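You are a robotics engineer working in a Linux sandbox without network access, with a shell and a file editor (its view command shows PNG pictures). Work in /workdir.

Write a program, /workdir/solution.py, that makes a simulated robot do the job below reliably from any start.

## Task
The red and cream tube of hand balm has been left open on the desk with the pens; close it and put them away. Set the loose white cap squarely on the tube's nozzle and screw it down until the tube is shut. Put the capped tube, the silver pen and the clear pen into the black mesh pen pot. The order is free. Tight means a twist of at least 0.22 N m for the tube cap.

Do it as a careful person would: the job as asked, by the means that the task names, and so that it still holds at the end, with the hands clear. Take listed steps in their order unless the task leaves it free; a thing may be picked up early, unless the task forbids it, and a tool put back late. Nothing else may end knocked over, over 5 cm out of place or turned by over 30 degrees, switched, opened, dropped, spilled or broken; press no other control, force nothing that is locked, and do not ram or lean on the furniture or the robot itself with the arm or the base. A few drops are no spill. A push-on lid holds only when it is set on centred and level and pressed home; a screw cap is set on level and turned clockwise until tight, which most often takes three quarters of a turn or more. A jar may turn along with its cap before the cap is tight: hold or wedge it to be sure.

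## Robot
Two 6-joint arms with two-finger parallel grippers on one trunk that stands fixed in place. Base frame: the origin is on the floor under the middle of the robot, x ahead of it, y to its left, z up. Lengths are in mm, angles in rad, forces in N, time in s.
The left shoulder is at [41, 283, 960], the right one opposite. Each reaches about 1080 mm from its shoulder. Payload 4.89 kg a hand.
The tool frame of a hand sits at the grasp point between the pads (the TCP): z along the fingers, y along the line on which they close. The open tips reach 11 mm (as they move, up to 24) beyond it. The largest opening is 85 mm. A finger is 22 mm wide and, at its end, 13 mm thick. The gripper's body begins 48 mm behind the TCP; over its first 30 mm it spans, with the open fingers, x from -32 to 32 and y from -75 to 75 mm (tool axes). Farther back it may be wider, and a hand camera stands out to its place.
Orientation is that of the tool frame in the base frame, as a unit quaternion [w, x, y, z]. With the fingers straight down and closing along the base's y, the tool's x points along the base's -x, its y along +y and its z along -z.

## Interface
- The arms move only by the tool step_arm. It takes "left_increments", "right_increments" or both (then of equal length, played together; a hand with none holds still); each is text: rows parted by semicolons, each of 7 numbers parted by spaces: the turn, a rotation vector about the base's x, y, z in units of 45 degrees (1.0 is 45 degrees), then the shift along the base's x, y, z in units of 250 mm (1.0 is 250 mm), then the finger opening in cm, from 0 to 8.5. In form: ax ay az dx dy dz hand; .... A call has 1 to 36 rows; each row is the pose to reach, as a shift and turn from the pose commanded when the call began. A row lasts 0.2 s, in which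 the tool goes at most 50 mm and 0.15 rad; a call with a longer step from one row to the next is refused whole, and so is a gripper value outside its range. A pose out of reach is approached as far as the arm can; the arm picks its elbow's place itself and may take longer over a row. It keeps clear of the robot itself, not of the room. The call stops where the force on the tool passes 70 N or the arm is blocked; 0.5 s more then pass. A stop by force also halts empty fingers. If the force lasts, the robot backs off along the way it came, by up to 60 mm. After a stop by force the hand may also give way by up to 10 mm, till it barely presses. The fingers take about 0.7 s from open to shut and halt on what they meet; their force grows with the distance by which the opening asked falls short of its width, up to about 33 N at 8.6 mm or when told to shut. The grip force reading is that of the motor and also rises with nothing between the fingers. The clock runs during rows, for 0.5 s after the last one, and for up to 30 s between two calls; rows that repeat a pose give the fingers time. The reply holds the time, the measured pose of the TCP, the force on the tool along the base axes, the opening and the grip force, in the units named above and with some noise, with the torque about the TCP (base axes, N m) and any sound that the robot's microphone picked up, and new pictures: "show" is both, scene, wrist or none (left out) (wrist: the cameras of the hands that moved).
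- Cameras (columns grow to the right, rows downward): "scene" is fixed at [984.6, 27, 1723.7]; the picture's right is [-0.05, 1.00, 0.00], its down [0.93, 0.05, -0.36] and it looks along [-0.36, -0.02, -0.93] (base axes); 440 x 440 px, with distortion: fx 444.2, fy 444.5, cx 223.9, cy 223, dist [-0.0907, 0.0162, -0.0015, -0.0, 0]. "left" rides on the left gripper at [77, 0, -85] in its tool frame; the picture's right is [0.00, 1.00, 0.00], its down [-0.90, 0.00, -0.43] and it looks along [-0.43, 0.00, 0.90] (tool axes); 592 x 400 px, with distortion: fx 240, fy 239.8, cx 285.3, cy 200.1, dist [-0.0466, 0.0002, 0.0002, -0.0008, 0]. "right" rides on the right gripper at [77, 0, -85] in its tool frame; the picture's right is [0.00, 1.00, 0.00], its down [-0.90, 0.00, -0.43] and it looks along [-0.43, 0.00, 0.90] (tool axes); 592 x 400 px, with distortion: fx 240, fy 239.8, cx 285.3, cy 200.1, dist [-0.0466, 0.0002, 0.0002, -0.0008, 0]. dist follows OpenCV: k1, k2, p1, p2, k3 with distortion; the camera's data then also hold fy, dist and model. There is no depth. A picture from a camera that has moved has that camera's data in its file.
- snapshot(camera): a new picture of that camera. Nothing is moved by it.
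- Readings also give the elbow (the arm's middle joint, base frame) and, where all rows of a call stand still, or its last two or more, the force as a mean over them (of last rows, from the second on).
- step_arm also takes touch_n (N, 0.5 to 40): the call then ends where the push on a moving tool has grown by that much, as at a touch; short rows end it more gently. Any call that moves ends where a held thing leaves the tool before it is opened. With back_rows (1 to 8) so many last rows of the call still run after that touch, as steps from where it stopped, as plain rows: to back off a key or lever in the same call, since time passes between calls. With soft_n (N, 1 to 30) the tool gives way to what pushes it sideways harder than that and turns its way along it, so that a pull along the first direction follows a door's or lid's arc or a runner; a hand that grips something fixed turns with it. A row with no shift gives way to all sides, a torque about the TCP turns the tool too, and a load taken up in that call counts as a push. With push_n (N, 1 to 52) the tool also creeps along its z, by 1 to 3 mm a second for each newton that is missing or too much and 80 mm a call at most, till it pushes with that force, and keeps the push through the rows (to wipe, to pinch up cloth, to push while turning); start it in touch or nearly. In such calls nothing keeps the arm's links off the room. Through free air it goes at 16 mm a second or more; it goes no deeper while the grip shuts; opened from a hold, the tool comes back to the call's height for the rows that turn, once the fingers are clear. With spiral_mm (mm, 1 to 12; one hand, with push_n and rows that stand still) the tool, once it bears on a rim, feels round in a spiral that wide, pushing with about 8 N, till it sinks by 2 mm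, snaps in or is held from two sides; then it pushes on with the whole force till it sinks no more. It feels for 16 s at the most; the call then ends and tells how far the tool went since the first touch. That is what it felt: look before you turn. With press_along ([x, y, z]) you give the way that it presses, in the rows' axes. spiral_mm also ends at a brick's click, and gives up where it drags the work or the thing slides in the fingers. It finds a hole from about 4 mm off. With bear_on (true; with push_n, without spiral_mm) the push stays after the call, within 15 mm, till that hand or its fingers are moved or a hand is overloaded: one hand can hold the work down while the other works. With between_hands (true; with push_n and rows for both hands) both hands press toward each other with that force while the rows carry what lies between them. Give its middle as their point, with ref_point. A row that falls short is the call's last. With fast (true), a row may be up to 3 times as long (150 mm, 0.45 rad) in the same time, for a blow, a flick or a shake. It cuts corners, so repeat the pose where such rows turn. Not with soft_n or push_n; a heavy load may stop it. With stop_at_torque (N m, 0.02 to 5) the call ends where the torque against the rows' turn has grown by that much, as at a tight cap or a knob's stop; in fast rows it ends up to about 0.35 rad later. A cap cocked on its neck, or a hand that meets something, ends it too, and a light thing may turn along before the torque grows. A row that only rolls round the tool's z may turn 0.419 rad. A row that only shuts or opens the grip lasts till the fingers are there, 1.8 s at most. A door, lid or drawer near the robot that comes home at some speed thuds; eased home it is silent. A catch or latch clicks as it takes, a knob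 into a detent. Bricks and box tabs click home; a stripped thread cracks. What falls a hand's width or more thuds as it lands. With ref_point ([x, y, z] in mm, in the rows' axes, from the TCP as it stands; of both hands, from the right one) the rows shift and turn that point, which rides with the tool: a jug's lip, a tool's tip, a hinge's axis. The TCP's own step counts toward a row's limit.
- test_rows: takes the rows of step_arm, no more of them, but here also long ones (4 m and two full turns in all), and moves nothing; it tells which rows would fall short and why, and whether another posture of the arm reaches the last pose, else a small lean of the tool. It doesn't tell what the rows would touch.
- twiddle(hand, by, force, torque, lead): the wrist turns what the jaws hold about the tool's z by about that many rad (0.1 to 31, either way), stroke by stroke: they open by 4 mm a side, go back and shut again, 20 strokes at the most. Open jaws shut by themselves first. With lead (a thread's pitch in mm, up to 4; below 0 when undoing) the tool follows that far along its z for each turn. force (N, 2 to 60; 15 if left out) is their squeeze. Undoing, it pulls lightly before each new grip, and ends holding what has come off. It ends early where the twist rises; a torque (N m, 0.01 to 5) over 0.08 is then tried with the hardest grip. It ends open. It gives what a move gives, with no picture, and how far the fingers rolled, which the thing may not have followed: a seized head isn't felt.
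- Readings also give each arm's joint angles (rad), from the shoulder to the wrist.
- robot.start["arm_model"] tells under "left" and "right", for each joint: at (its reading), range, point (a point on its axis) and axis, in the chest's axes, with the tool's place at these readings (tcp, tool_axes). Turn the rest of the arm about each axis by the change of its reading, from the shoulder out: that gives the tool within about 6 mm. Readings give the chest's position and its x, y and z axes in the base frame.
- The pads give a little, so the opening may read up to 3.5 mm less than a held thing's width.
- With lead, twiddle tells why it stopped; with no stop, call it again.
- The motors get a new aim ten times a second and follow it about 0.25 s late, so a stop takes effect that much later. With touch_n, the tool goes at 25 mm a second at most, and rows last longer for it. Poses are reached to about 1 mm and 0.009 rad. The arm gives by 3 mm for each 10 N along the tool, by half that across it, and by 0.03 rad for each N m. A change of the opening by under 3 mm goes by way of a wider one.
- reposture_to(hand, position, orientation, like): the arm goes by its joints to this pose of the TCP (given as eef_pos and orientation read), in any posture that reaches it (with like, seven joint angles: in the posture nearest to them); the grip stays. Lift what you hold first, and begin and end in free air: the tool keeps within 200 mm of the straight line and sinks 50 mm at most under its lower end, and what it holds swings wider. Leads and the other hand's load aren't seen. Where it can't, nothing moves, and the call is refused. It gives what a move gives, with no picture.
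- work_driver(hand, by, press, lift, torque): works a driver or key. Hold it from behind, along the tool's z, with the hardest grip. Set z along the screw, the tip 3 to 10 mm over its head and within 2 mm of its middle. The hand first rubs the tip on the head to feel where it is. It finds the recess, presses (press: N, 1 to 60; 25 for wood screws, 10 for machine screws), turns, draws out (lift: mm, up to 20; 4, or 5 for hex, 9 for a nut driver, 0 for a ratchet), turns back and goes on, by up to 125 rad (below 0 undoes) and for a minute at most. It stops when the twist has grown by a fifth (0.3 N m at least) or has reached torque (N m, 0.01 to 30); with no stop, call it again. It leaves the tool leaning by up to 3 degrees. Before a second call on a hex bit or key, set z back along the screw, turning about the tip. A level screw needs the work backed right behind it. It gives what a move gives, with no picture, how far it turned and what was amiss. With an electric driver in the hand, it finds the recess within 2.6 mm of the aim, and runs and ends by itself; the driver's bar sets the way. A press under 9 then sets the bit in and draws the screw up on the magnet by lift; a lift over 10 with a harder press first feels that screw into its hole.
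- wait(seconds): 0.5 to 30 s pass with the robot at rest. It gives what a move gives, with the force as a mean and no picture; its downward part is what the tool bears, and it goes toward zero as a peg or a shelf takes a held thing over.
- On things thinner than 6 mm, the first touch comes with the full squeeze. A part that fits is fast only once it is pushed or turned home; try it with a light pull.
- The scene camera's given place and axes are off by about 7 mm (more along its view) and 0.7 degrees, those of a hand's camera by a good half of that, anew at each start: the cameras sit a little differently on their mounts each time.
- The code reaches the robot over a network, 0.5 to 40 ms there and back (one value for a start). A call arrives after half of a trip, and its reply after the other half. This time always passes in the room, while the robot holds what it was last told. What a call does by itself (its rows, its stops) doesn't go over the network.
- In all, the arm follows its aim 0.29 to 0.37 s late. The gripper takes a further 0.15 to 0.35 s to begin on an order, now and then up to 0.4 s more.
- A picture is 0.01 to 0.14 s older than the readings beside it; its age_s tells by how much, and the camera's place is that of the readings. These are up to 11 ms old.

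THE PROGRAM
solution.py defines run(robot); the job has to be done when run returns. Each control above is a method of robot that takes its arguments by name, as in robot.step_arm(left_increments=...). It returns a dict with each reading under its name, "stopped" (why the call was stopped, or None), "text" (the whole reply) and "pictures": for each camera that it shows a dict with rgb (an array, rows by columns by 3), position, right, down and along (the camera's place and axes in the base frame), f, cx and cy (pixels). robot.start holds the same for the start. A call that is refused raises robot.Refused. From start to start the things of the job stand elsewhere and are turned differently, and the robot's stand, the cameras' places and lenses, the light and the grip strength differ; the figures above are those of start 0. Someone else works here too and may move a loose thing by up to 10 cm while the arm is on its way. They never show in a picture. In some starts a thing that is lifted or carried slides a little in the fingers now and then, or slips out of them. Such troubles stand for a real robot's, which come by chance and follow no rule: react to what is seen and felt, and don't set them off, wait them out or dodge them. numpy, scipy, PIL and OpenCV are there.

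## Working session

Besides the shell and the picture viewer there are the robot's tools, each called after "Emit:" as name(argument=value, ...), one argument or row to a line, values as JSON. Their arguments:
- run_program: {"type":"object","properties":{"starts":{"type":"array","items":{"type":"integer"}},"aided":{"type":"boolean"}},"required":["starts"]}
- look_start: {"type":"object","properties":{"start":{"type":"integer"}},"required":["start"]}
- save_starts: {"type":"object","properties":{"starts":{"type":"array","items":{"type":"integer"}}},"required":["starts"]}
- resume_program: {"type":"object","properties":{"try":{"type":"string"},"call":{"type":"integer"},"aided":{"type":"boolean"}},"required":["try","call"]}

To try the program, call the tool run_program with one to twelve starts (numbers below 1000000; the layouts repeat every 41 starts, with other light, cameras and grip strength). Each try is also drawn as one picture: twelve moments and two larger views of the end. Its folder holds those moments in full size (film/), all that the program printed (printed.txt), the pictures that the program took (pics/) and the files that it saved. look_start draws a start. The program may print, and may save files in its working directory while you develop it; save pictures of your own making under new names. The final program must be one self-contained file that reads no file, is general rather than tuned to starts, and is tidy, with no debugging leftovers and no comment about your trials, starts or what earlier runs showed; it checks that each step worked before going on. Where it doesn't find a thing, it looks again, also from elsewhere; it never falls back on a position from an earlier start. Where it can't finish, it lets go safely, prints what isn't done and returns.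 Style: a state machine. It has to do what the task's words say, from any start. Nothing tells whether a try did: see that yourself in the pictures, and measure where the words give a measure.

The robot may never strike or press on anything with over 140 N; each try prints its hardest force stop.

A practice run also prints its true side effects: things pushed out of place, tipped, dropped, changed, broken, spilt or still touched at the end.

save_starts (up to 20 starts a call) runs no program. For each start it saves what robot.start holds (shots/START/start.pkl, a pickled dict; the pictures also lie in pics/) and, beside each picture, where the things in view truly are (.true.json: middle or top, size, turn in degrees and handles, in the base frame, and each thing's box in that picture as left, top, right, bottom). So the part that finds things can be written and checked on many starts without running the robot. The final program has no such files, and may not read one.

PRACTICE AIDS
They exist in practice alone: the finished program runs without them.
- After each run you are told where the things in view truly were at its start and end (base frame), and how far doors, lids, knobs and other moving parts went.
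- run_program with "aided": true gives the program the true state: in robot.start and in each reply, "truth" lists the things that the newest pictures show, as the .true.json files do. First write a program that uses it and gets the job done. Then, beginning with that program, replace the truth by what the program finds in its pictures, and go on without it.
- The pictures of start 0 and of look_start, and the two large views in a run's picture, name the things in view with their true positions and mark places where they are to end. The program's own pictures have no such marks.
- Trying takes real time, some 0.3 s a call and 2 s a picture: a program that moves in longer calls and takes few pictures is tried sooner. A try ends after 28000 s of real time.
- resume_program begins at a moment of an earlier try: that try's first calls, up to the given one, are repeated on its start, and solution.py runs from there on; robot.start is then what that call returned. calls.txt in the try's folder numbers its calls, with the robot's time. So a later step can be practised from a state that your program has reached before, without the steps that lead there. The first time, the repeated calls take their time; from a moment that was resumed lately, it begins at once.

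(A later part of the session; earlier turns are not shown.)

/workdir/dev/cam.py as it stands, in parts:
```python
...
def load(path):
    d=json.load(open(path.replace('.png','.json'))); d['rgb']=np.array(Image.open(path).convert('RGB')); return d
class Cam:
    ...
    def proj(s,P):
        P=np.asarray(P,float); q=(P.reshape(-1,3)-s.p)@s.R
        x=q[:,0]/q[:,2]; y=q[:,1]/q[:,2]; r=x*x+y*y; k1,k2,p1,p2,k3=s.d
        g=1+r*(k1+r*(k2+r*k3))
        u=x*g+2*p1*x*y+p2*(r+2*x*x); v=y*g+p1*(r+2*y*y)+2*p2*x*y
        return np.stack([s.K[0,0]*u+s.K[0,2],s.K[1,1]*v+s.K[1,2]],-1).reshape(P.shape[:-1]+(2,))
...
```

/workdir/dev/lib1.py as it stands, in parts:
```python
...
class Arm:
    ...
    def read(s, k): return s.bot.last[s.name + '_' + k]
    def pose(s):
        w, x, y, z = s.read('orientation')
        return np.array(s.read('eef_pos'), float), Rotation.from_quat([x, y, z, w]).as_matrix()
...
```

Emit:
run_program(
  starts=[1,3,4,7,8,13,15,19,23,25],
  aided=true,
)

```text
start 1: the program ran to its end; ended at 72 s after 43 calls; force stops 0; side effects: none; picture: runs/012_start1/film.png
truly, at the start (base frame, mm): hand balm tube middle [799.0, 93.0, 759.0], turned -1.0 degrees; pen pot middle [793.0, -30.0, 802.0], turned -168.0 degrees; silver pen middle [882.0, -87.0, 758.0], turned 109.0 degrees; clear pen middle [917.0, 131.0, 758.0], turned 89.0 degrees; tube cap middle [770.0, 180.0, 760.0], turned -90.0 degrees
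truly, at the end (base frame, mm): hand balm tube middle [799.0, 93.0, 759.0], turned -1.0 degrees; pen pot middle [793.0, -30.0, 802.0], turned -168.0 degrees; silver pen middle [882.0, -87.0, 758.0], turned 109.0 degrees; clear pen middle [917.0, 131.0, 758.0], turned 89.0 degrees
truly, parts that move: volume knob turns from 0 (shut) to 270 (open) degrees: 0 at the start, 0 to 0 on the way, 0 at the end; mic gain knob turns from 0 (shut) to 270 (open) degrees: 0 at the start, 0 to 0 on the way, 0 at the end; line gain knob turns from 0 (shut) to 270 (open) degrees: 0 at the start, 0 to 0 on the way, 0 at the end; monitor screen turns from 0 (shut) to 16 (open) degrees: -0 at the start, -0 to -0 on the way, -0 at the end; mouse click button slides from 0 (shut) to 1 (open) mm: -0 at the start, -0 to -0 on the way, -0 at the end; monitor dimmer button slides from 0 (shut) to 2 (open) mm: -0 at the start, -0 to -0 on the way, -0 at the end; monitor brighter button slides from 0 (shut) to 2 (open) mm: -0 at the start, -0 to -0 on the way, -0 at the end; clear pen button slides from 0 (shut) to 4 (open) mm: -0 at the start, -0 to -0 on the way, -0 at the end

start 3: the program ran to its end; ended at 73 s after 43 calls; force stops 0; side effects: none; picture: runs/012_start3/film.png
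truly, at the start (base frame, mm): hand balm tube middle [899.0, 93.0, 759.0], turned -1.0 degrees; pen pot middle [820.0, -186.0, 802.0], turned -168.0 degrees; silver pen middle [986.0, -39.0, 758.0], turned -153.0 degrees; clear pen middle [1004.0, 180.0, 758.0], turned -71.0 degrees
truly, at the end (base frame, mm): hand balm tube middle [899.0, 93.0, 759.0], turned -1.0 degrees; pen pot middle [820.0, -186.0, 802.0], turned -168.0 degrees; silver pen middle [986.0, -39.0, 758.0], turned -153.0 degrees; clear pen middle [1004.0, 180.0, 758.0], turned -71.0 degrees
truly, parts that move: volume knob turns from 0 (shut) to 270 (open) degrees: 0 at the start, 0 to 0 on the way, 0 at the end; mic gain knob turns from 0 (shut) to 270 (open) degrees: 0 at the start, 0 to 0 on the way, 0 at the end; line gain knob turns from 0 (shut) to 270 (open) degrees: 0 at the start, 0 to 0 on the way, 0 at the end; mouse click button slides from 0 (shut) to 1 (open) mm: -0 at the start, -0 to -0 on the way, -0 at the end; silver pen button slides from 0 (shut) to 4 (open) mm: -0 at the start, -0 to -0 on the way, -0 at the end; monitor dimmer button slides from 0 (shut) to 2 (open) mm: -0 at the start, -0 to -0 on the way, -0 at the end; monitor screen turns from 0 (shut) to 16 (open) degrees: -0 at the start, -0 to -0 on the way, -0 at the end; monitor brighter button slides from 0 (shut) to 2 (open) mm: -0 at the start, -0 to -0 on the way, -0 at the end

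start 4: the program ran to its end; ended at 71 s after 43 calls; force stops 0; side effects: none; picture: runs/012_start4/film.png
truly, at the start (base frame, mm): hand balm tube middle [849.0, 43.0, 759.0], turned -1.0 degrees; pen pot middle [921.0, -220.0, 802.0], turned 49.0 degrees; silver pen middle [927.0, -100.0, 758.0], turned 24.0 degrees; clear pen middle [969.0, 30.0, 758.0], turned -89.0 degrees
truly, at the end (base frame, mm): hand balm tube middle [849.0, 43.0, 759.0], turned -1.0 degrees; pen pot middle [921.0, -220.0, 802.0], turned 49.0 degrees; silver pen middle [927.0, -100.0, 758.0], turned 24.0 degrees; clear pen middle [969.0, 30.0, 758.0], turned -89.0 degrees
truly, parts that move: volume knob turns from 0 (shut) to 270 (open) degrees: 0 at the start, 0 to 0 on the way, 0 at the end; monitor screen turns from 0 (shut) to 16 (open) degrees: -0 at the start, -0 to -0 on the way, -0 at the end; mic gain knob turns from 0 (shut) to 270 (open) degrees: 0 at the start, 0 to 0 on the way, 0 at the end; laptop second ctrl key slides from 0 (shut) to 1 (open) mm: -0 at the start, -0 to -0 on the way, -0 at the end; line gain knob turns from 0 (shut) to 270 (open) degrees: 0 at the start, 0 to 0 on the way, 0 at the end; laptop fn key slides from 0 (shut) to 1 (open) mm: -0 at the start, -0 to -0 on the way, -0 at the end; laptop second shift key slides from 0 (shut) to 1 (open) mm: -0 at the start, -0 to -0 on the way, -0 at the end; laptop second alt key slides from 0 (shut) to 1 (open) mm: -0 at the start, -0 to -0 on the way, -0 at the end

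start 7: the program ran to its end; ended at 74 s after 43 calls; force stops 0; side effects: none; picture: runs/012_start7/film.png
truly, at the start (base frame, mm): hand balm tube middle [799.0, 143.0, 759.0], turned -1.0 degrees; pen pot middle [756.0, -42.0, 802.0], turned -102.0 degrees; silver pen middle [957.0, 48.0, 758.0], turned -24.0 degrees; clear pen middle [894.0, 223.0, 758.0], turned -119.0 degrees; laptop space key middle [790.0, 567.0, 766.0], slid to -0.0 (shut 0.0, open 1.0); laptop second alt key middle [837.0, 515.0, 766.0], slid to -0.0 (shut 0.0, open 1.0); laptop alt key middle [745.0, 618.0, 766.0], slid to -0.0 (shut 0.0, open 1.0); laptop fn key middle [856.0, 494.0, 766.0], slid to -0.0 (shut 0.0, open 1.0); black laptop middle [802.0, 565.0, 759.0], turned -48.0 degrees; laptop letter n key middle [814.0, 569.0, 766.0], slid to -0.0 (shut 0.0, open 1.0); laptop letter b key middle [801.0, 583.0, 766.0], slid to -0.0 (shut 0.0, open 1.0); laptop letter m key middle [826.0, 555.0, 766.0], slid to -0.0 (shut 0.0, open 1.0); laptop letter v key middle [789.0, 598.0, 766.0], slid to -0.0 (shut 0.0, open 1.0); laptop comma key middle [839.0, 541.0, 766.0], slid to -0.0 (shut 0.0, open 1.0); laptop sys key middle [730.0, 636.0, 766.0], slid to -0.0 (shut 0.0, open 1.0); laptop letter c key middle [776.0, 612.0, 766.0], slid to -0.0 (shut 0.0, open 1.0)
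truly, at the end (base frame, mm): hand balm tube middle [799.0, 143.0, 759.0], turned -1.0 degrees; pen pot middle [756.0, -42.0, 802.0], turned -102.0 degrees; silver pen middle [957.0, 48.0, 758.0], turned -24.0 degrees; clear pen middle [894.0, 223.0, 758.0], turned -119.0 degrees; tube cap middle [770.0, 230.0, 760.0], turned -90.0 degrees
truly, parts that move: laptop space key slides from 0 (shut) to 1 (open) mm: -0 at the start, -0 to -0 on the way, -0 at the end; laptop second alt key slides from 0 (shut) to 1 (open) mm: -0 at the start, -0 to -0 on the way, -0 at the end; laptop alt key slides from 0 (shut) to 1 (open) mm: -0 at the start, -0 to -0 on the way, -0 at the end; laptop fn key slides from 0 (shut) to 1 (open) mm: -0 at the start, -0 to -0 on the way, -0 at the end; laptop letter n key slides from 0 (shut) to 1 (open) mm: -0 at the start, -0 to -0 on the way, -0 at the end; laptop letter b key slides from 0 (shut) to 1 (open) mm: -0 at the start, -0 to -0 on the way, -0 at the end; laptop letter m key slides from 0 (shut) to 1 (open) mm: -0 at the start, -0 to -0 on the way, -0 at the end; laptop letter v key slides from 0 (shut) to 1 (open) mm: -0 at the start, -0 to -0 on the way, -0 at the end

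start 8: the program ran to its end; ended at 68 s after 39 calls; force stops 0; side effects: none; picture: runs/012_start8/film.png
truly, at the start (base frame, mm): hand balm tube middle [899.0, 93.0, 759.0], turned -1.0 degrees; pen pot middle [858.0, -27.0, 802.0], turned -51.0 degrees; silver pen middle [970.0, -58.0, 758.0], turned -90.0 degrees; clear pen middle [1022.0, -10.0, 758.0], turned -80.0 degrees
truly, at the end (base frame, mm): hand balm tube middle [899.0, 93.0, 759.0], turned -1.0 degrees; pen pot middle [858.0, -27.0, 802.0], turned -51.0 degrees; silver pen middle [970.0, -58.0, 758.0], turned -90.0 degrees; clear pen middle [1022.0, -10.0, 758.0], turned -80.0 degrees
truly, parts that move: volume knob turns from 0 (shut) to 270 (open) degrees: 0 at the start, 0 to 0 on the way, 0 at the end; mic gain knob turns from 0 (shut) to 270 (open) degrees: 0 at the start, 0 to 0 on the way, 0 at the end; line gain knob turns from 0 (shut) to 270 (open) degrees: 0 at the start, 0 to 0 on the way, 0 at the end; monitor screen turns from 0 (shut) to 16 (open) degrees: -0 at the start, -0 to -0 on the way, -0 at the end; mouse click button slides from 0 (shut) to 1 (open) mm: -0 at the start, -0 to -0 on the way, -0 at the end; monitor dimmer button slides from 0 (shut) to 2 (open) mm: -0 at the start, -0 to -0 on the way, -0 at the end; bench side speaker power button slides from 0 (shut) to 2 (open) mm: -0 at the start, -0 to -0 on the way, -0 at the end; laptop second ctrl key slides from 0 (shut) to 1 (open) mm: -0 at the start, -0 to -0 on the way, -0 at the end

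start 13: the program ran to its end; ended at 64 s after 39 calls; force stops 0; side effects: none; picture: runs/012_start13/film.png
truly, at the start (base frame, mm): hand balm tube middle [849.0, 93.0, 759.0], turned -1.0 degrees; pen pot middle [793.0, -150.0, 802.0], turned -136.0 degrees; silver pen middle [908.0, -121.0, 758.0], turned -101.0 degrees; clear pen middle [1023.0, -40.0, 758.0], turned -134.0 degrees
truly, at the end (base frame, mm): hand balm tube middle [849.0, 93.0, 759.0], turned -1.0 degrees; pen pot middle [793.0, -150.0, 802.0], turned -136.0 degrees; silver pen middle [908.0, -121.0, 758.0], turned -101.0 degrees; clear pen middle [1023.0, -40.0, 758.0], turned -134.0 degrees
truly, parts that move: volume knob turns from 0 (shut) to 270 (open) degrees: 0 at the start, 0 to 0 on the way, 0 at the end; mic gain knob turns from 0 (shut) to 270 (open) degrees: 0 at the start, 0 to 0 on the way, 0 at the end; line gain knob turns from 0 (shut) to 270 (open) degrees: 0 at the start, 0 to 0 on the way, 0 at the end; monitor screen turns from 0 (shut) to 16 (open) degrees: -0 at the start, -0 to -0 on the way, -0 at the end; bench side speaker power button slides from 0 (shut) to 2 (open) mm: -0 at the start, -0 to -0 on the way, -0 at the end; mouse click button slides from 0 (shut) to 1 (open) mm: -0 at the start, -0 to -0 on the way, -0 at the end; monitor dimmer button slides from 0 (shut) to 2 (open) mm: -0 at the start, -0 to -0 on the way, -0 at the end; laptop second ctrl key slides from 0 (shut) to 1 (open) mm: -0 at the start, -0 to -0 on the way, -0 at the end

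start 15: the program ran to its end; ended at 73 s after 43 calls; force stops 0; side effects: none; picture: runs/012_start15/film.png
truly, at the start (base frame, mm): hand balm tube middle [799.0, 43.0, 759.0], turned -1.0 degrees; pen pot middle [690.0, -49.0, 802.0], turned -39.0 degrees; silver pen middle [866.0, -57.0, 758.0], turned -102.0 degrees; clear pen middle [925.0, 38.0, 758.0], turned 90.0 degrees
truly, at the end (base frame, mm): hand balm tube middle [799.0, 43.0, 759.0], turned -1.0 degrees; pen pot middle [690.0, -49.0, 802.0], turned -39.0 degrees; silver pen middle [866.0, -57.0, 758.0], turned -102.0 degrees; clear pen middle [925.0, 38.0, 758.0], turned 90.0 degrees
truly, parts that move: volume knob turns from 0 (shut) to 270 (open) degrees: 0 at the start, 0 to 0 on the way, 0 at the end; monitor screen turns from 0 (shut) to 16 (open) degrees: -0 at the start, -0 to -0 on the way, -0 at the end; mic gain knob turns from 0 (shut) to 270 (open) degrees: 0 at the start, 0 to 0 on the way, 0 at the end; laptop second ctrl key slides from 0 (shut) to 1 (open) mm: -0 at the start, -0 to -0 on the way, -0 at the end; line gain knob turns from 0 (shut) to 270 (open) degrees: 0 at the start, 0 to 0 on the way, 0 at the end; laptop fn key slides from 0 (shut) to 1 (open) mm: -0 at the start, -0 to -0 on the way, -0 at the end; laptop second shift key slides from 0 (shut) to 1 (open) mm: -0 at the start, -0 to -0 on the way, -0 at the end; laptop second alt key slides from 0 (shut) to 1 (open) mm: -0 at the start, -0 to -0 on the way, -0 at the end

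start 19: the program ran to its end; ended at 75 s after 43 calls; force stops 0; side effects: none; picture: runs/012_start19/film.png
truly, at the start (base frame, mm): hand balm tube middle [899.0, 143.0, 759.0], turned -1.0 degrees; pen pot middle [869.0, -37.0, 802.0], turned 168.0 degrees; silver pen middle [1009.0, -44.0, 758.0], turned 11.0 degrees; clear pen middle [1009.0, 86.0, 758.0], turned -15.0 degrees
truly, at the end (base frame, mm): hand balm tube middle [899.0, 143.0, 759.0], turned -1.0 degrees; pen pot middle [869.0, -37.0, 802.0], turned 168.0 degrees; silver pen middle [1009.0, -44.0, 758.0], turned 11.0 degrees; clear pen middle [1009.0, 86.0, 758.0], turned -15.0 degrees
truly, parts that move: volume knob turns from 0 (shut) to 270 (open) degrees: 0 at the start, 0 to 0 on the way, 0 at the end; mic gain knob turns from 0 (shut) to 270 (open) degrees: 0 at the start, 0 to 0 on the way, 0 at the end; line gain knob turns from 0 (shut) to 270 (open) degrees: 0 at the start, 0 to 0 on the way, 0 at the end; monitor screen turns from 0 (shut) to 16 (open) degrees: -0 at the start, -0 to -0 on the way, -0 at the end; mouse click button slides from 0 (shut) to 1 (open) mm: -0 at the start, -0 to -0 on the way, -0 at the end; earbud case lid turns from 0 (shut) to 100 (open) degrees: -0 at the start, -0 to -0 on the way, -0 at the end; monitor brighter button slides from 0 (shut) to 2 (open) mm: -0 at the start, -0 to -0 on the way, -0 at the end; monitor power button slides from 0 (shut) to 2 (open) mm: -0 at the start, -0 to -0 on the way, -0 at the end

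start 23: the program ran to its end; ended at 75 s after 43 calls; force stops 0; side effects: none; picture: runs/012_start23/film.png
truly, at the start (base frame, mm): hand balm tube middle [849.0, 143.0, 759.0], turned -1.0 degrees; pen pot middle [885.0, -134.0, 802.0], turned 63.0 degrees; silver pen middle [921.0, -40.0, 758.0], turned -175.0 degrees; clear pen middle [891.0, 13.0, 758.0], turned -170.0 degrees
truly, at the end (base frame, mm): hand balm tube middle [849.0, 143.0, 759.0], turned -1.0 degrees; pen pot middle [885.0, -134.0, 802.0], turned 63.0 degrees; silver pen middle [921.0, -40.0, 758.0], turned -175.0 degrees; clear pen middle [891.0, 13.0, 758.0], turned -170.0 degrees
truly, parts that move: volume knob turns from 0 (shut) to 270 (open) degrees: 0 at the start, 0 to 0 on the way, 0 at the end; mic gain knob turns from 0 (shut) to 270 (open) degrees: 0 at the start, 0 to 0 on the way, 0 at the end; line gain knob turns from 0 (shut) to 270 (open) degrees: 0 at the start, 0 to 0 on the way, 0 at the end; monitor screen turns from 0 (shut) to 16 (open) degrees: -0 at the start, -0 to -0 on the way, -0 at the end; bench side speaker power button slides from 0 (shut) to 2 (open) mm: -0 at the start, -0 to -0 on the way, -0 at the end; mouse click button slides from 0 (shut) to 1 (open) mm: -0 at the start, -0 to -0 on the way, -0 at the end; clear pen button slides from 0 (shut) to 4 (open) mm: -0 at the start, -0 to -0 on the way, -0 at the end; silver pen button slides from 0 (shut) to 4 (open) mm: -0 at the start, -0 to -0 on the way, -0 at the end

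start 25: the program ran to its end; ended at 68 s after 39 calls; force stops 0; side effects: none; picture: runs/012_start25/film.png
truly, at the start (base frame, mm): hand balm tube middle [899.0, 93.0, 759.0], turned -1.0 degrees; pen pot middle [916.0, -81.0, 802.0], turned -161.0 degrees; silver pen middle [1043.0, -40.0, 758.0], turned -142.0 degrees; clear pen middle [1012.0, 131.0, 758.0], turned -80.0 degrees
truly, at the end (base frame, mm): hand balm tube middle [899.0, 93.0, 759.0], turned -1.0 degrees; pen pot middle [916.0, -81.0, 802.0], turned -161.0 degrees; silver pen middle [1043.0, -40.0, 758.0], turned -142.0 degrees; clear pen middle [1012.0, 131.0, 758.0], turned -80.0 degrees
truly, parts that move: volume knob turns from 0 (shut) to 270 (open) degrees: 0 at the start, 0 to 0 on the way, 0 at the end; mic gain knob turns from 0 (shut) to 270 (open) degrees: 0 at the start, 0 to 0 on the way, 0 at the end; line gain knob turns from 0 (shut) to 270 (open) degrees: 0 at the start, 0 to 0 on the way, 0 at the end; monitor screen turns from 0 (shut) to 16 (open) degrees: -0 at the start, -0 to -0 on the way, -0 at the end; mouse click button slides from 0 (shut) to 1 (open) mm: -0 at the start, -0 to -0 on the way, -0 at the end; monitor dimmer button slides from 0 (shut) to 2 (open) mm: -0 at the start, -0 to -0 on the way, -0 at the end; laptop second ctrl key slides from 0 (shut) to 1 (open) mm: -0 at the start, -0 to -0 on the way, -0 at the end; laptop fn key slides from 0 (shut) to 1 (open) mm: -0 at the start, -0 to -0 on the way, -0 at the end
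```

```bash
cd /workdir; cat > dev/data.py <<'E'
import pickle, glob, json, numpy as np
def snaps(run, key=''):
    return [pickle.load(open(f,'rb')) for f in sorted(glob.glob(f'/workdir/runs/{run}/snap_*{key}*.pkl'))]
def truth(s):
    T={}
    for c in ['scene','left','right']:
        for t in json.load(open(f'/workdir/shots/{s}/pics/000_{c}.true.json'))['things']: T[t['name']]=t
    T['tube cap']={'centre':list(np.array(T['hand balm tube']['centre'])+[-29,87,1])}
    return T
def start(s): return pickle.load(open(f'/workdir/shots/{s}/start.pkl','rb'))
S=[1,3,4,7,8,13,15,19,23,25]
E
cat > dev/t4.py <<'E'
from cam import *; from data import *
rows=[]
for s in S[:6]:
    T=truth(s); e=T['hand balm tube']['centre'][0]-149
    G=np.stack(np.meshgrid(np.arange(e-30,e+400,2.),np.arange(-300,340,2.),[757.],indexing='ij'),-1)[:,:,0]
    sn=snaps(f'012_start{s}'); pick=[sn[0],sn[3]]+snaps(f'012_start{s}','right_survey')[:4:3]+[sn[-1]]
    row=[]
    for d in pick:
        c=Cam(d['pic']); uv=c.proj(G).astype(np.float32); row.append(cv2.remap(c.rgb,uv[...,0],uv[...,1],cv2.INTER_LINEAR))
    rows.append(np.hstack(row))
Image.fromarray(np.vstack(rows)).save('../pics/a.png')
E
cd dev; python3 t4.py
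```

```text
(no output)
```

View /workdir/pics/a.png

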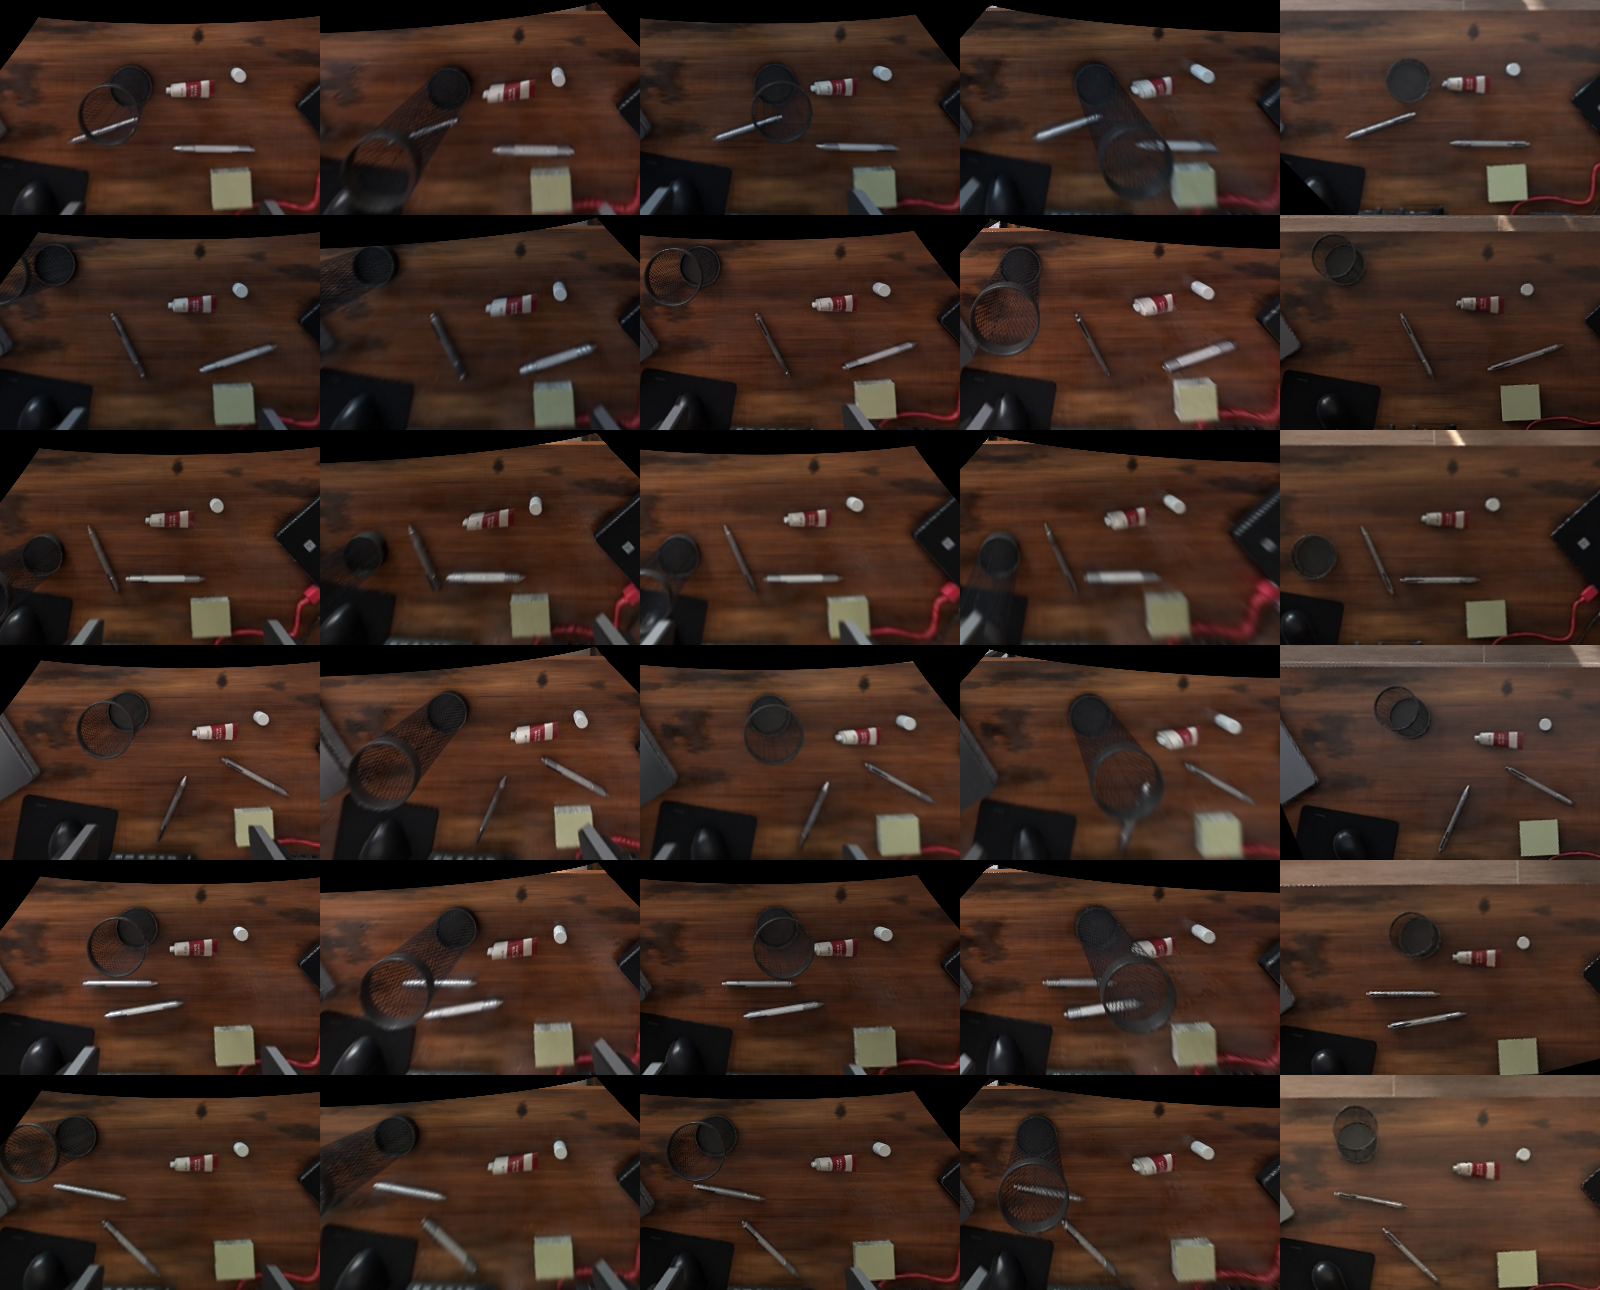

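```bash
cd /workdir; mkdir -p src; cat > src/00_head.py <<'E'
"""Cap the hand balm tube, then put it and both pens into the mesh pen pot.

The scene camera finds the things; the hand cameras, calibrated on the desk's grain, measure them from close by.
Every move is checked against a model of the arms and of the room before it is played. A state machine picks the
next step from what is seen, so a thing that was moved or has slipped is simply found and taken again.
Lengths are in mm and angles in degrees; joint angles and rotation vectors are in rad.
"""
import itertools
from dataclasses import dataclass, field, replace

import cv2
import numpy as np
from scipy import ndimage
from scipy.optimize import least_squares
from scipy.spatial.transform import Rotation

X, Y, Z = np.eye(3)
DOWN = np.diag([-1.0, 1.0, -1.0])           # fingers straight down, hand camera on the robot's side

# The things of the job.
CAP_RADIUS, CAP_HEIGHT = 12.0, 15.0
POT_RADIUS, POT_HEIGHT, POT_FLOOR = 40.0, 98.0, 3.0
PEN_RADIUS, PEN_LENGTH = 4.5, 142.0
TUBE_SLOPE = 7.7                            # a lying tube rests on its seam and its shoulder
TUBE_TAIL, TUBE_SHOULDER = -42.5, 42.5      # along the tube's axis, from the middle of its body
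TUBE_BANDS = (-31.5, -15.0, 15.0)           # red to cream, cream to red, red to cream
NOZZLE_FOOT, NOZZLE_TOP, NOZZLE_RADIUS = 46.0, 55.0, 5.0
CAP_SET_ON, CAP_SHUT = 49.6, 46.2           # the cap's rim when it rests on the thread, and when it is shut
TIGHT = 0.22                                # N m


class Setback(Exception):
    """A step did not go as planned; the state machine recovers and looks again."""


# ---------------------------------------------------------------------------------------------------- geometry

def unit(v):
    return np.asarray(v, float) / np.linalg.norm(v, axis=-1, keepdims=True)


def turn(axis, degrees):
    return Rotation.from_rotvec(unit(axis) * np.radians(degrees)).as_matrix()


def rotvec(R):
    return Rotation.from_matrix(R).as_rotvec()


def frame(z, x):
    """The axes, as columns, with this z and an x as near as possible to the given one."""
    z = unit(z)
    x = unit(x - z * (x @ z))
    return np.column_stack([x, np.cross(z, x), z])


def heading(degrees):
    return np.array([np.cos(np.radians(degrees)), np.sin(np.radians(degrees)), 0.0])


def bearing(v):
    return np.degrees(np.arctan2(v[1], v[0]))


def angle_between(a, b):
    return np.degrees(np.arccos(np.clip(unit(a) @ unit(b), -1, 1)))


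def flat_distance(a, b):
    return np.linalg.norm((np.asarray(a) - b)[..., :2], axis=-1)


def segment_distance(points, a, b):
    t = np.clip((points - a) @ (b - a) / max((b - a) @ (b - a), 1e-9), 0, 1)
    return np.linalg.norm(points - a - t[..., None] * (b - a), axis=-1)


def grid(origin, u, v, us, vs):
    """Points origin + a u + b v, with a along the rows and b along the columns."""
    return origin + np.multiply.outer(us, u)[:, None] + np.multiply.outer(vs, v)[None]


def circle(centre, axes, radius, count):
    a = np.linspace(0, 2 * np.pi, count, endpoint=False)
    return centre + radius * (np.outer(np.cos(a), axes[:, 0]) + np.outer(np.sin(a), axes[:, 1]))


@dataclass
class Pose:
    p: np.ndarray
    R: np.ndarray

    def __matmul__(self, other):
        return Pose(self.p + self.R @ other.p, self.R @ other.R)

    def inverse(self):
        return Pose(-self.R.T @ self.p, self.R.T)

    def apply(self, points):
        return self.p + np.asarray(points, float) @ self.R.T

    def shifted(self, by):
        return Pose(self.p + by, self.R)

    def nudged(self, x):
        """Shifted by x[:3] along its own axes and turned by x[3:] (degrees) about them."""
        return self @ Pose(np.array(x[:3], float), Rotation.from_rotvec(np.radians(x[3:])).as_matrix())

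    @property
    def z(self):
        return self.R[:, 2]


E
cat > src/10_view.py <<'E'
# ---------------------------------------------------------------------------------------------------- pictures

class View:
    """A picture with its camera's pose, put right by the mount error (shift and turn in the camera's axes)."""

    def __init__(self, picture, mount=np.zeros(6), free=None):
        axes = frame(np.array(picture["along"], float), np.array(picture["right"], float))
        self.given = Pose(np.array(picture["position"], float), axes)
        self.pose = self.given.nudged(mount)
        self.K = np.array([[picture["f"], 0, picture["cx"]], [0, picture.get("fy", picture["f"]), picture["cy"]],
                           [0, 0, 1]], float)
        self.dist = np.array(picture.get("dist", np.zeros(5)), float)
        rgb = np.asarray(picture["rgb"], np.float32)
        self.rgb = rgb * (45.0 / np.median(rgb[..., 1])) ** 0.5
        self.free = np.ones(rgb.shape[:2], np.float32) if free is None else free

    def project(self, points):
        q = (np.asarray(points, float) - self.pose.p) @ self.pose.R
        depth = np.maximum(q[..., 2], 1e-3)
        x, y = np.clip(q[..., 0] / depth, -1.9, 1.9), np.clip(q[..., 1] / depth, -1.9, 1.9)
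        k1, k2, p1, p2, k3 = self.dist
        r = np.minimum(x * x + y * y, 3.6)
        gain = 1 + r * (k1 + r * (k2 + r * k3))
        u = x * gain + 2 * p1 * x * y + p2 * (r + 2 * x * x)
        v = y * gain + p1 * (r + 2 * y * y) + 2 * p2 * x * y
        return np.stack([self.K[0, 0] * u + self.K[0, 2], self.K[1, 1] * v + self.K[1, 2]], -1)

    def rays(self, pixels):
        """Directions in the camera's own axes."""
        flat = cv2.undistortPoints(np.asarray(pixels, float).reshape(-1, 1, 2), self.K, self.dist).reshape(-1, 2)
        return np.column_stack([flat, np.ones(len(flat))])

    def colours(self, pixels):
        """The colours at a 2-D array of pixels, and where the picture shows the room there."""
        u, v = pixels[..., 0].astype(np.float32), pixels[..., 1].astype(np.float32)
        seen = cv2.remap(self.free, u, v, cv2.INTER_LINEAR, borderValue=0) > 0.99
        return cv2.remap(self.rgb, u, v, cv2.INTER_LINEAR, borderMode=cv2.BORDER_REPLICATE), seen

    def sample(self, points):
        return self.colours(self.project(points))


def log_colours(rgb):
    return np.moveaxis(np.log(rgb + 8.0), -1, 0)


def lightness(rgb):
    """High on white and cream, low on wood, red and black."""
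    _, g, b = log_colours(rgb)
    return (g + b) / 2


def greyness(rgb):
    """Near 0 on white, grey and black, well under 0 on wood."""
    r, _, b = log_colours(rgb)
    return b - r


def crimson(rgb):
    """High on the tube's red, near 0 on wood and on grey."""
    r, g, b = log_colours(rgb)
    return r + b - 2 * g


def meet_plane(pose, rays, height):
    d = rays @ pose.R.T
    return pose.p + d * ((height - pose.p[2]) / d[:, 2])[:, None]


def grain(view, points, scale):
    """The desk's fine texture at these points as an 8-bit picture, and where it is well inside the view."""
    rgb, seen = view.sample(points)
    level = cv2.GaussianBlur(np.log(rgb.sum(-1) + 20), (0, 0), scale)
    detail = level - cv2.GaussianBlur(level, (0, 0), 7)
    detail /= np.sqrt(cv2.GaussianBlur(detail ** 2, (0, 0), 10)) + 0.02
    return np.clip(128 + 60 * detail, 0, 255).astype(np.uint8), ndimage.binary_erosion(seen, iterations=12)


def match_grain(a, b, points, scale=1.2):
    """Rays of views a and b that meet at the same spots of the desk; points is a grid on its surface."""
    (first, inside_a), (second, inside_b) = grain(a, points, scale), grain(b, points, scale)
    inside = (inside_a & inside_b).astype(np.uint8)
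    corners = cv2.goodFeaturesToTrack(first, 250, 0.02, 9, mask=inside, blockSize=9)
    if corners is None:
        return np.zeros((0, 3)), np.zeros((0, 3))
    there, found, _ = cv2.calcOpticalFlowPyrLK(first, second, corners, None, winSize=(25, 25), maxLevel=2)
    back, _, _ = cv2.calcOpticalFlowPyrLK(second, first, there, None, winSize=(25, 25), maxLevel=2)
    good = (found.ravel() == 1) & (np.linalg.norm(back - corners, axis=-1).ravel() < 0.4)
    if not good.any():
        return np.zeros((0, 3)), np.zeros((0, 3))
    du, dv = points[0, 1] - points[0, 0], points[1, 0] - points[0, 0]
    spots = [points[0, 0] + np.outer(c[good, 0, 0], du) + np.outer(c[good, 0, 1], dv) for c in (corners, there)]
    return a.rays(a.project(spots[0])), b.rays(b.project(spots[1]))


def calibrate(views, hands, centre, height):
    """The mount errors of the hand cameras and the desk's height that make all views agree on the desk's grain.

    hands[i] is 0 or 1 and tells which camera took views[i]. Returns the two mounts, the height and the misfit.
    """
    x = np.r_[np.zeros(12), height]
    spread = np.r_[np.tile([4, 4, 4, 0.4, 0.4, 0.4], 2), 30]
    for softness in (1.5, 0.5, 0.35):
        points = grid(np.r_[centre[:2], x[12]], X, Y, np.arange(-170, 190.0), np.arange(-260, 260.0))
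        pairs = [(i, j, *match_grain(views[i], views[j], points))
                 for i, j in itertools.combinations(range(len(views)), 2)
                 if hands[i] == hands[j] or j - i == hands.count(0)]

        def misfit(x):
            poses = [v.given.nudged(x[6 * h:6 * h + 6]) for v, h in zip(views, hands)]
            gaps = [(meet_plane(poses[i], a, x[12]) - meet_plane(poses[j], b, x[12]))[:, :2].ravel()
                    for i, j, a, b in pairs]
            return np.concatenate(gaps + [0.5 * (x - np.r_[np.zeros(12), height]) / spread])

        fit = least_squares(misfit, x, loss="cauchy", f_scale=softness, x_scale=spread, max_nfev=25)
        x = fit.x
        for view, hand in zip(views, hands):
            view.pose = view.given.nudged(x[6 * hand:6 * hand + 6])
    return x[:6], x[6:12], x[12], np.median(np.abs(fit.fun))


E
cat > dev/t5.py <<'E'
import glob,time
for f in sorted(glob.glob('/workdir/src/[01]*.py')): exec(open(f).read())
from data import *
np.set_printoptions(suppress=True,precision=2,linewidth=150)
free=np.ones((400,592),np.float32); free[232:]=0
out={}
for s in S:
    T=truth(s); e=T['hand balm tube']['centre'][0]-149
    for idx in ([0,1,2,3,4],[0,1,2,3]):
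        vs=[View(snaps(f'012_start{s}',h+'_survey')[i]['pic'],free=free) for h in ('left','right') for i in idx]
        t=time.time(); a,b,h,m=calibrate(vs,[0]*len(idx)+[1]*len(idx),np.array([e+170,0]),748.)
        print(s,a,b,round(h,2),round(m,2),round(time.time()-t,1))
        if len(idx)==5: out[s]=dict(left=a,right=b,h=h)
pickle.dump(out,open('cal.pkl','wb'))
E
cd dev; python3 t5.py
```

```text
1 [ 2.97 -0.56  4.64 -0.13  0.45  0.09] [ 0.13  4.44  8.02  0.09  0.22 -0.28] 752.93 0.33 11.7
1 [ 2.82 -0.83  5.4  -0.14  0.49  0.03] [ 0.23  4.23  8.25  0.07  0.21 -0.31] 752.96 0.34 6.6
3 [ 3.84  3.11  3.33  0.29 -0.25 -0.04] [-2.28  2.22 -4.5  -0.18 -0.43  0.41] 752.35 0.39 9.8
3 [ 4.22  3.13  4.55  0.34 -0.37  0.1 ] [-1.78  1.72 -3.81 -0.21 -0.57  0.58] 752.23 0.35 6.4
4 [-0.1   2.73 -1.52 -0.04 -0.47 -0.11] [1.72 3.52 2.66 0.19 0.05 0.43] 752.58 0.39 9.6
4 [ 0.2   1.94  1.71 -0.   -0.54 -0.09] [1.89 2.72 4.91 0.17 0.01 0.5 ] 752.37 0.38 6.3
7 [ 2.69  6.72 -6.28 -0.1   0.28 -0.01] [-1.24 -0.58 -2.46  0.12  0.23 -0.18] 752.36 0.35 9.8
7 [ 2.62  6.36 -5.42 -0.11  0.29 -0.04] [-1.59 -0.47 -1.45  0.17  0.31 -0.22] 752.39 0.38 6.1
8 [-0.18  4.27  0.47  0.01  0.13  0.34] [ 3.17 -1.21  5.1  -0.55 -0.16  0.01] 752.61 0.33 9.8
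8 [ 0.06  4.47 -0.32 -0.02  0.05  0.5 ] [ 3.69 -1.3   4.38 -0.59 -0.31  0.21] 752.73 0.36 6.2
13 [-0.82  0.78 -2.81 -0.41 -0.11  0.13] [-2.88  1.58 -1.23 -0.17  0.13  0.08] 752.13 0.31 9.6
13 [-0.99  0.7  -3.09 -0.43 -0.07  0.12] [-2.87  1.44 -1.15 -0.19  0.14  0.05] 752.07 0.32 6.2
15 [-2.53 -0.81 -9.6  -0.29  0.02  0.2 ] [-2.35 -0.57  2.72  0.21 -0.41 -0.25] 752.45 0.3 9.4
15 [ -2.82  -0.83 -10.27  -0.32   0.08   0.16] [-2.27 -0.46  1.91  0.19 -0.42 -0.28] 752.39 0.31 6.6
19 [-0.46  0.25 -4.64 -0.43 -0.02 -0.18] [ 1.18 -0.95  4.27 -0.04  0.05 -0.55] 752.74 0.35 10.3
19 [-0.46 -0.63 -0.92 -0.37 -0.02 -0.21] [ 1.19 -1.88  7.66 -0.02  0.06 -0.55] 752.52 0.35 6.1
23 [ 1.78 -1.05  7.23  0.03  0.08  0.  ] [1.4  0.44 4.29 0.11 0.23 0.15] 752.45 0.38 10.2
23 [ 1.88 -0.43  5.93  0.04  0.04  0.1 ] [1.62 0.52 3.38 0.09 0.17 0.25] 752.74 0.4 6.2
25 [-4.22 -2.52  1.45 -0.13 -0.05 -0.17] [-1.44  0.15  0.15 -0.22 -0.02  0.06] 752.46 0.43 10.7
25 [-3.48 -2.39  2.89 -0.05 -0.29  0.2 ] [-0.78 -0.16 -0.12 -0.27 -0.25  0.42] 752.75 0.42 8.1
```

```bash
cd /workdir; cat > dev/t6.py <<'E'
import glob,time
for f in sorted(glob.glob('/workdir/src/[01]*.py')): exec(open(f).read())
from data import *
from PIL import Image
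cal=pickle.load(open('cal.pkl','rb'))
def tool(d,h):
    w,x,y,z=d['read'][h+'_orientation']; return Pose(np.array(d['read'][h+'_eef_pos']),Rotation.from_quat([x,y,z,w]).as_matrix())
rows=[]
for s in S:
    row=[]
    for h,k in (('left','cap'),('right','pot')):
        d=snaps(f'012_start{s}',k)[0]; v=View(d['pic'],cal[s][h]); w=d['read'][h+'_gripper_width']
        for sg in (-1,1):
            G=tool(d,h).apply(grid(np.array([11,sg*w/2,0.]),Z,Y,np.arange(30,-20,-.4),np.arange(-16,16,.2)))
            im=np.clip(v.sample(G)[0]*2,0,255).astype(np.uint8); im[:,80]=(0,255,0); im[[25,75],:]=(0,255,0)
            row.append(im)
    rows.append(np.hstack(row))
Image.fromarray(np.hstack([np.vstack(rows[:5]),np.vstack(rows[5:])])).save('../pics/a.png')
E
cd dev; python3 t6.py
```

```text
(no output)
```

View /workdir/pics/a.png

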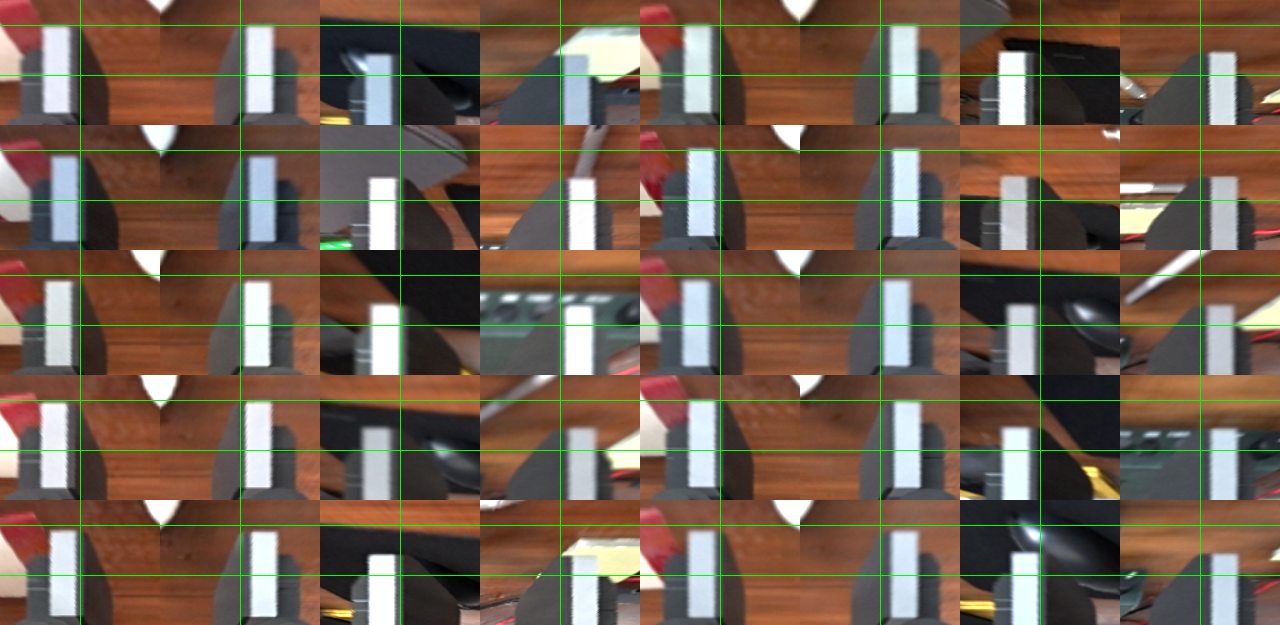

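```bash
cd /workdir; cat > dev/t7.py <<'E'
import glob,time
for f in sorted(glob.glob('/workdir/src/[01]*.py')): exec(open(f).read())
from data import *
from PIL import Image
cal=pickle.load(open('cal.pkl','rb'))
ims=[]
for s in S:
    T=truth(s)
    for n in ('silver','clear'):
        sn=snaps(f'012_start{s}',n)
        if not sn: continue
        d=sn[0]; t=T[n+' pen']; h='left' if t['centre'][1]>-20 else 'right'
        v=View(d['pic'],cal[s][h]); a=heading(t['yaw'])
        G=grid(np.r_[t['centre'][:2],757.2],np.cross(Z,a),a,np.arange(-14,14,.3),np.arange(-85,85,.3))
        im=np.clip(v.sample(G)[0]*1.6,0,255).astype(np.uint8); im[:6,::33]=(0,255,0); cv2.putText(im,f'{s} {n}',(2,18),0,.45,(255,255,0)); ims.append(im)
while len(ims)%3: ims.append(ims[0]*0)
A=np.vstack([np.hstack(ims[i:i+3]) for i in range(0,len(ims),3)])
row=[]
for s in (8,19):
    T=truth(s); d=snaps(f'012_start{s}','tube')[0]; v=View(d['pic'],cal[s]['left'])
    a=unit([-0.017,-np.cos(np.radians(7.7)),np.sin(np.radians(7.7))])
    G=grid(np.array(T['hand balm tube']['centre']),unit(np.cross(Z,a)),a,np.arange(-25,25,.15),np.arange(-60,67.5,.15))
    im=np.clip(v.sample(G)[0]*1.4,0,255).astype(np.uint8)
    for k in range(-60,70,10): im[:14 if k else 40,min(849,int((k+60)/.15))]=(0,255,0)
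    for k in range(-20,25,10): im[int((k+25)/.15),:14]=(0,255,0)
    row.append(im)
B=np.hstack(row); W=np.zeros((A.shape[0]+B.shape[0],max(A.shape[1],B.shape[1]),3),np.uint8); W[:A.shape[0],:A.shape[1]]=A; W[A.shape[0]:,:B.shape[1]]=B
Image.fromarray(W).save('../pics/a.png')
E
cd dev; python3 t7.py
```

```text
(no output)
```

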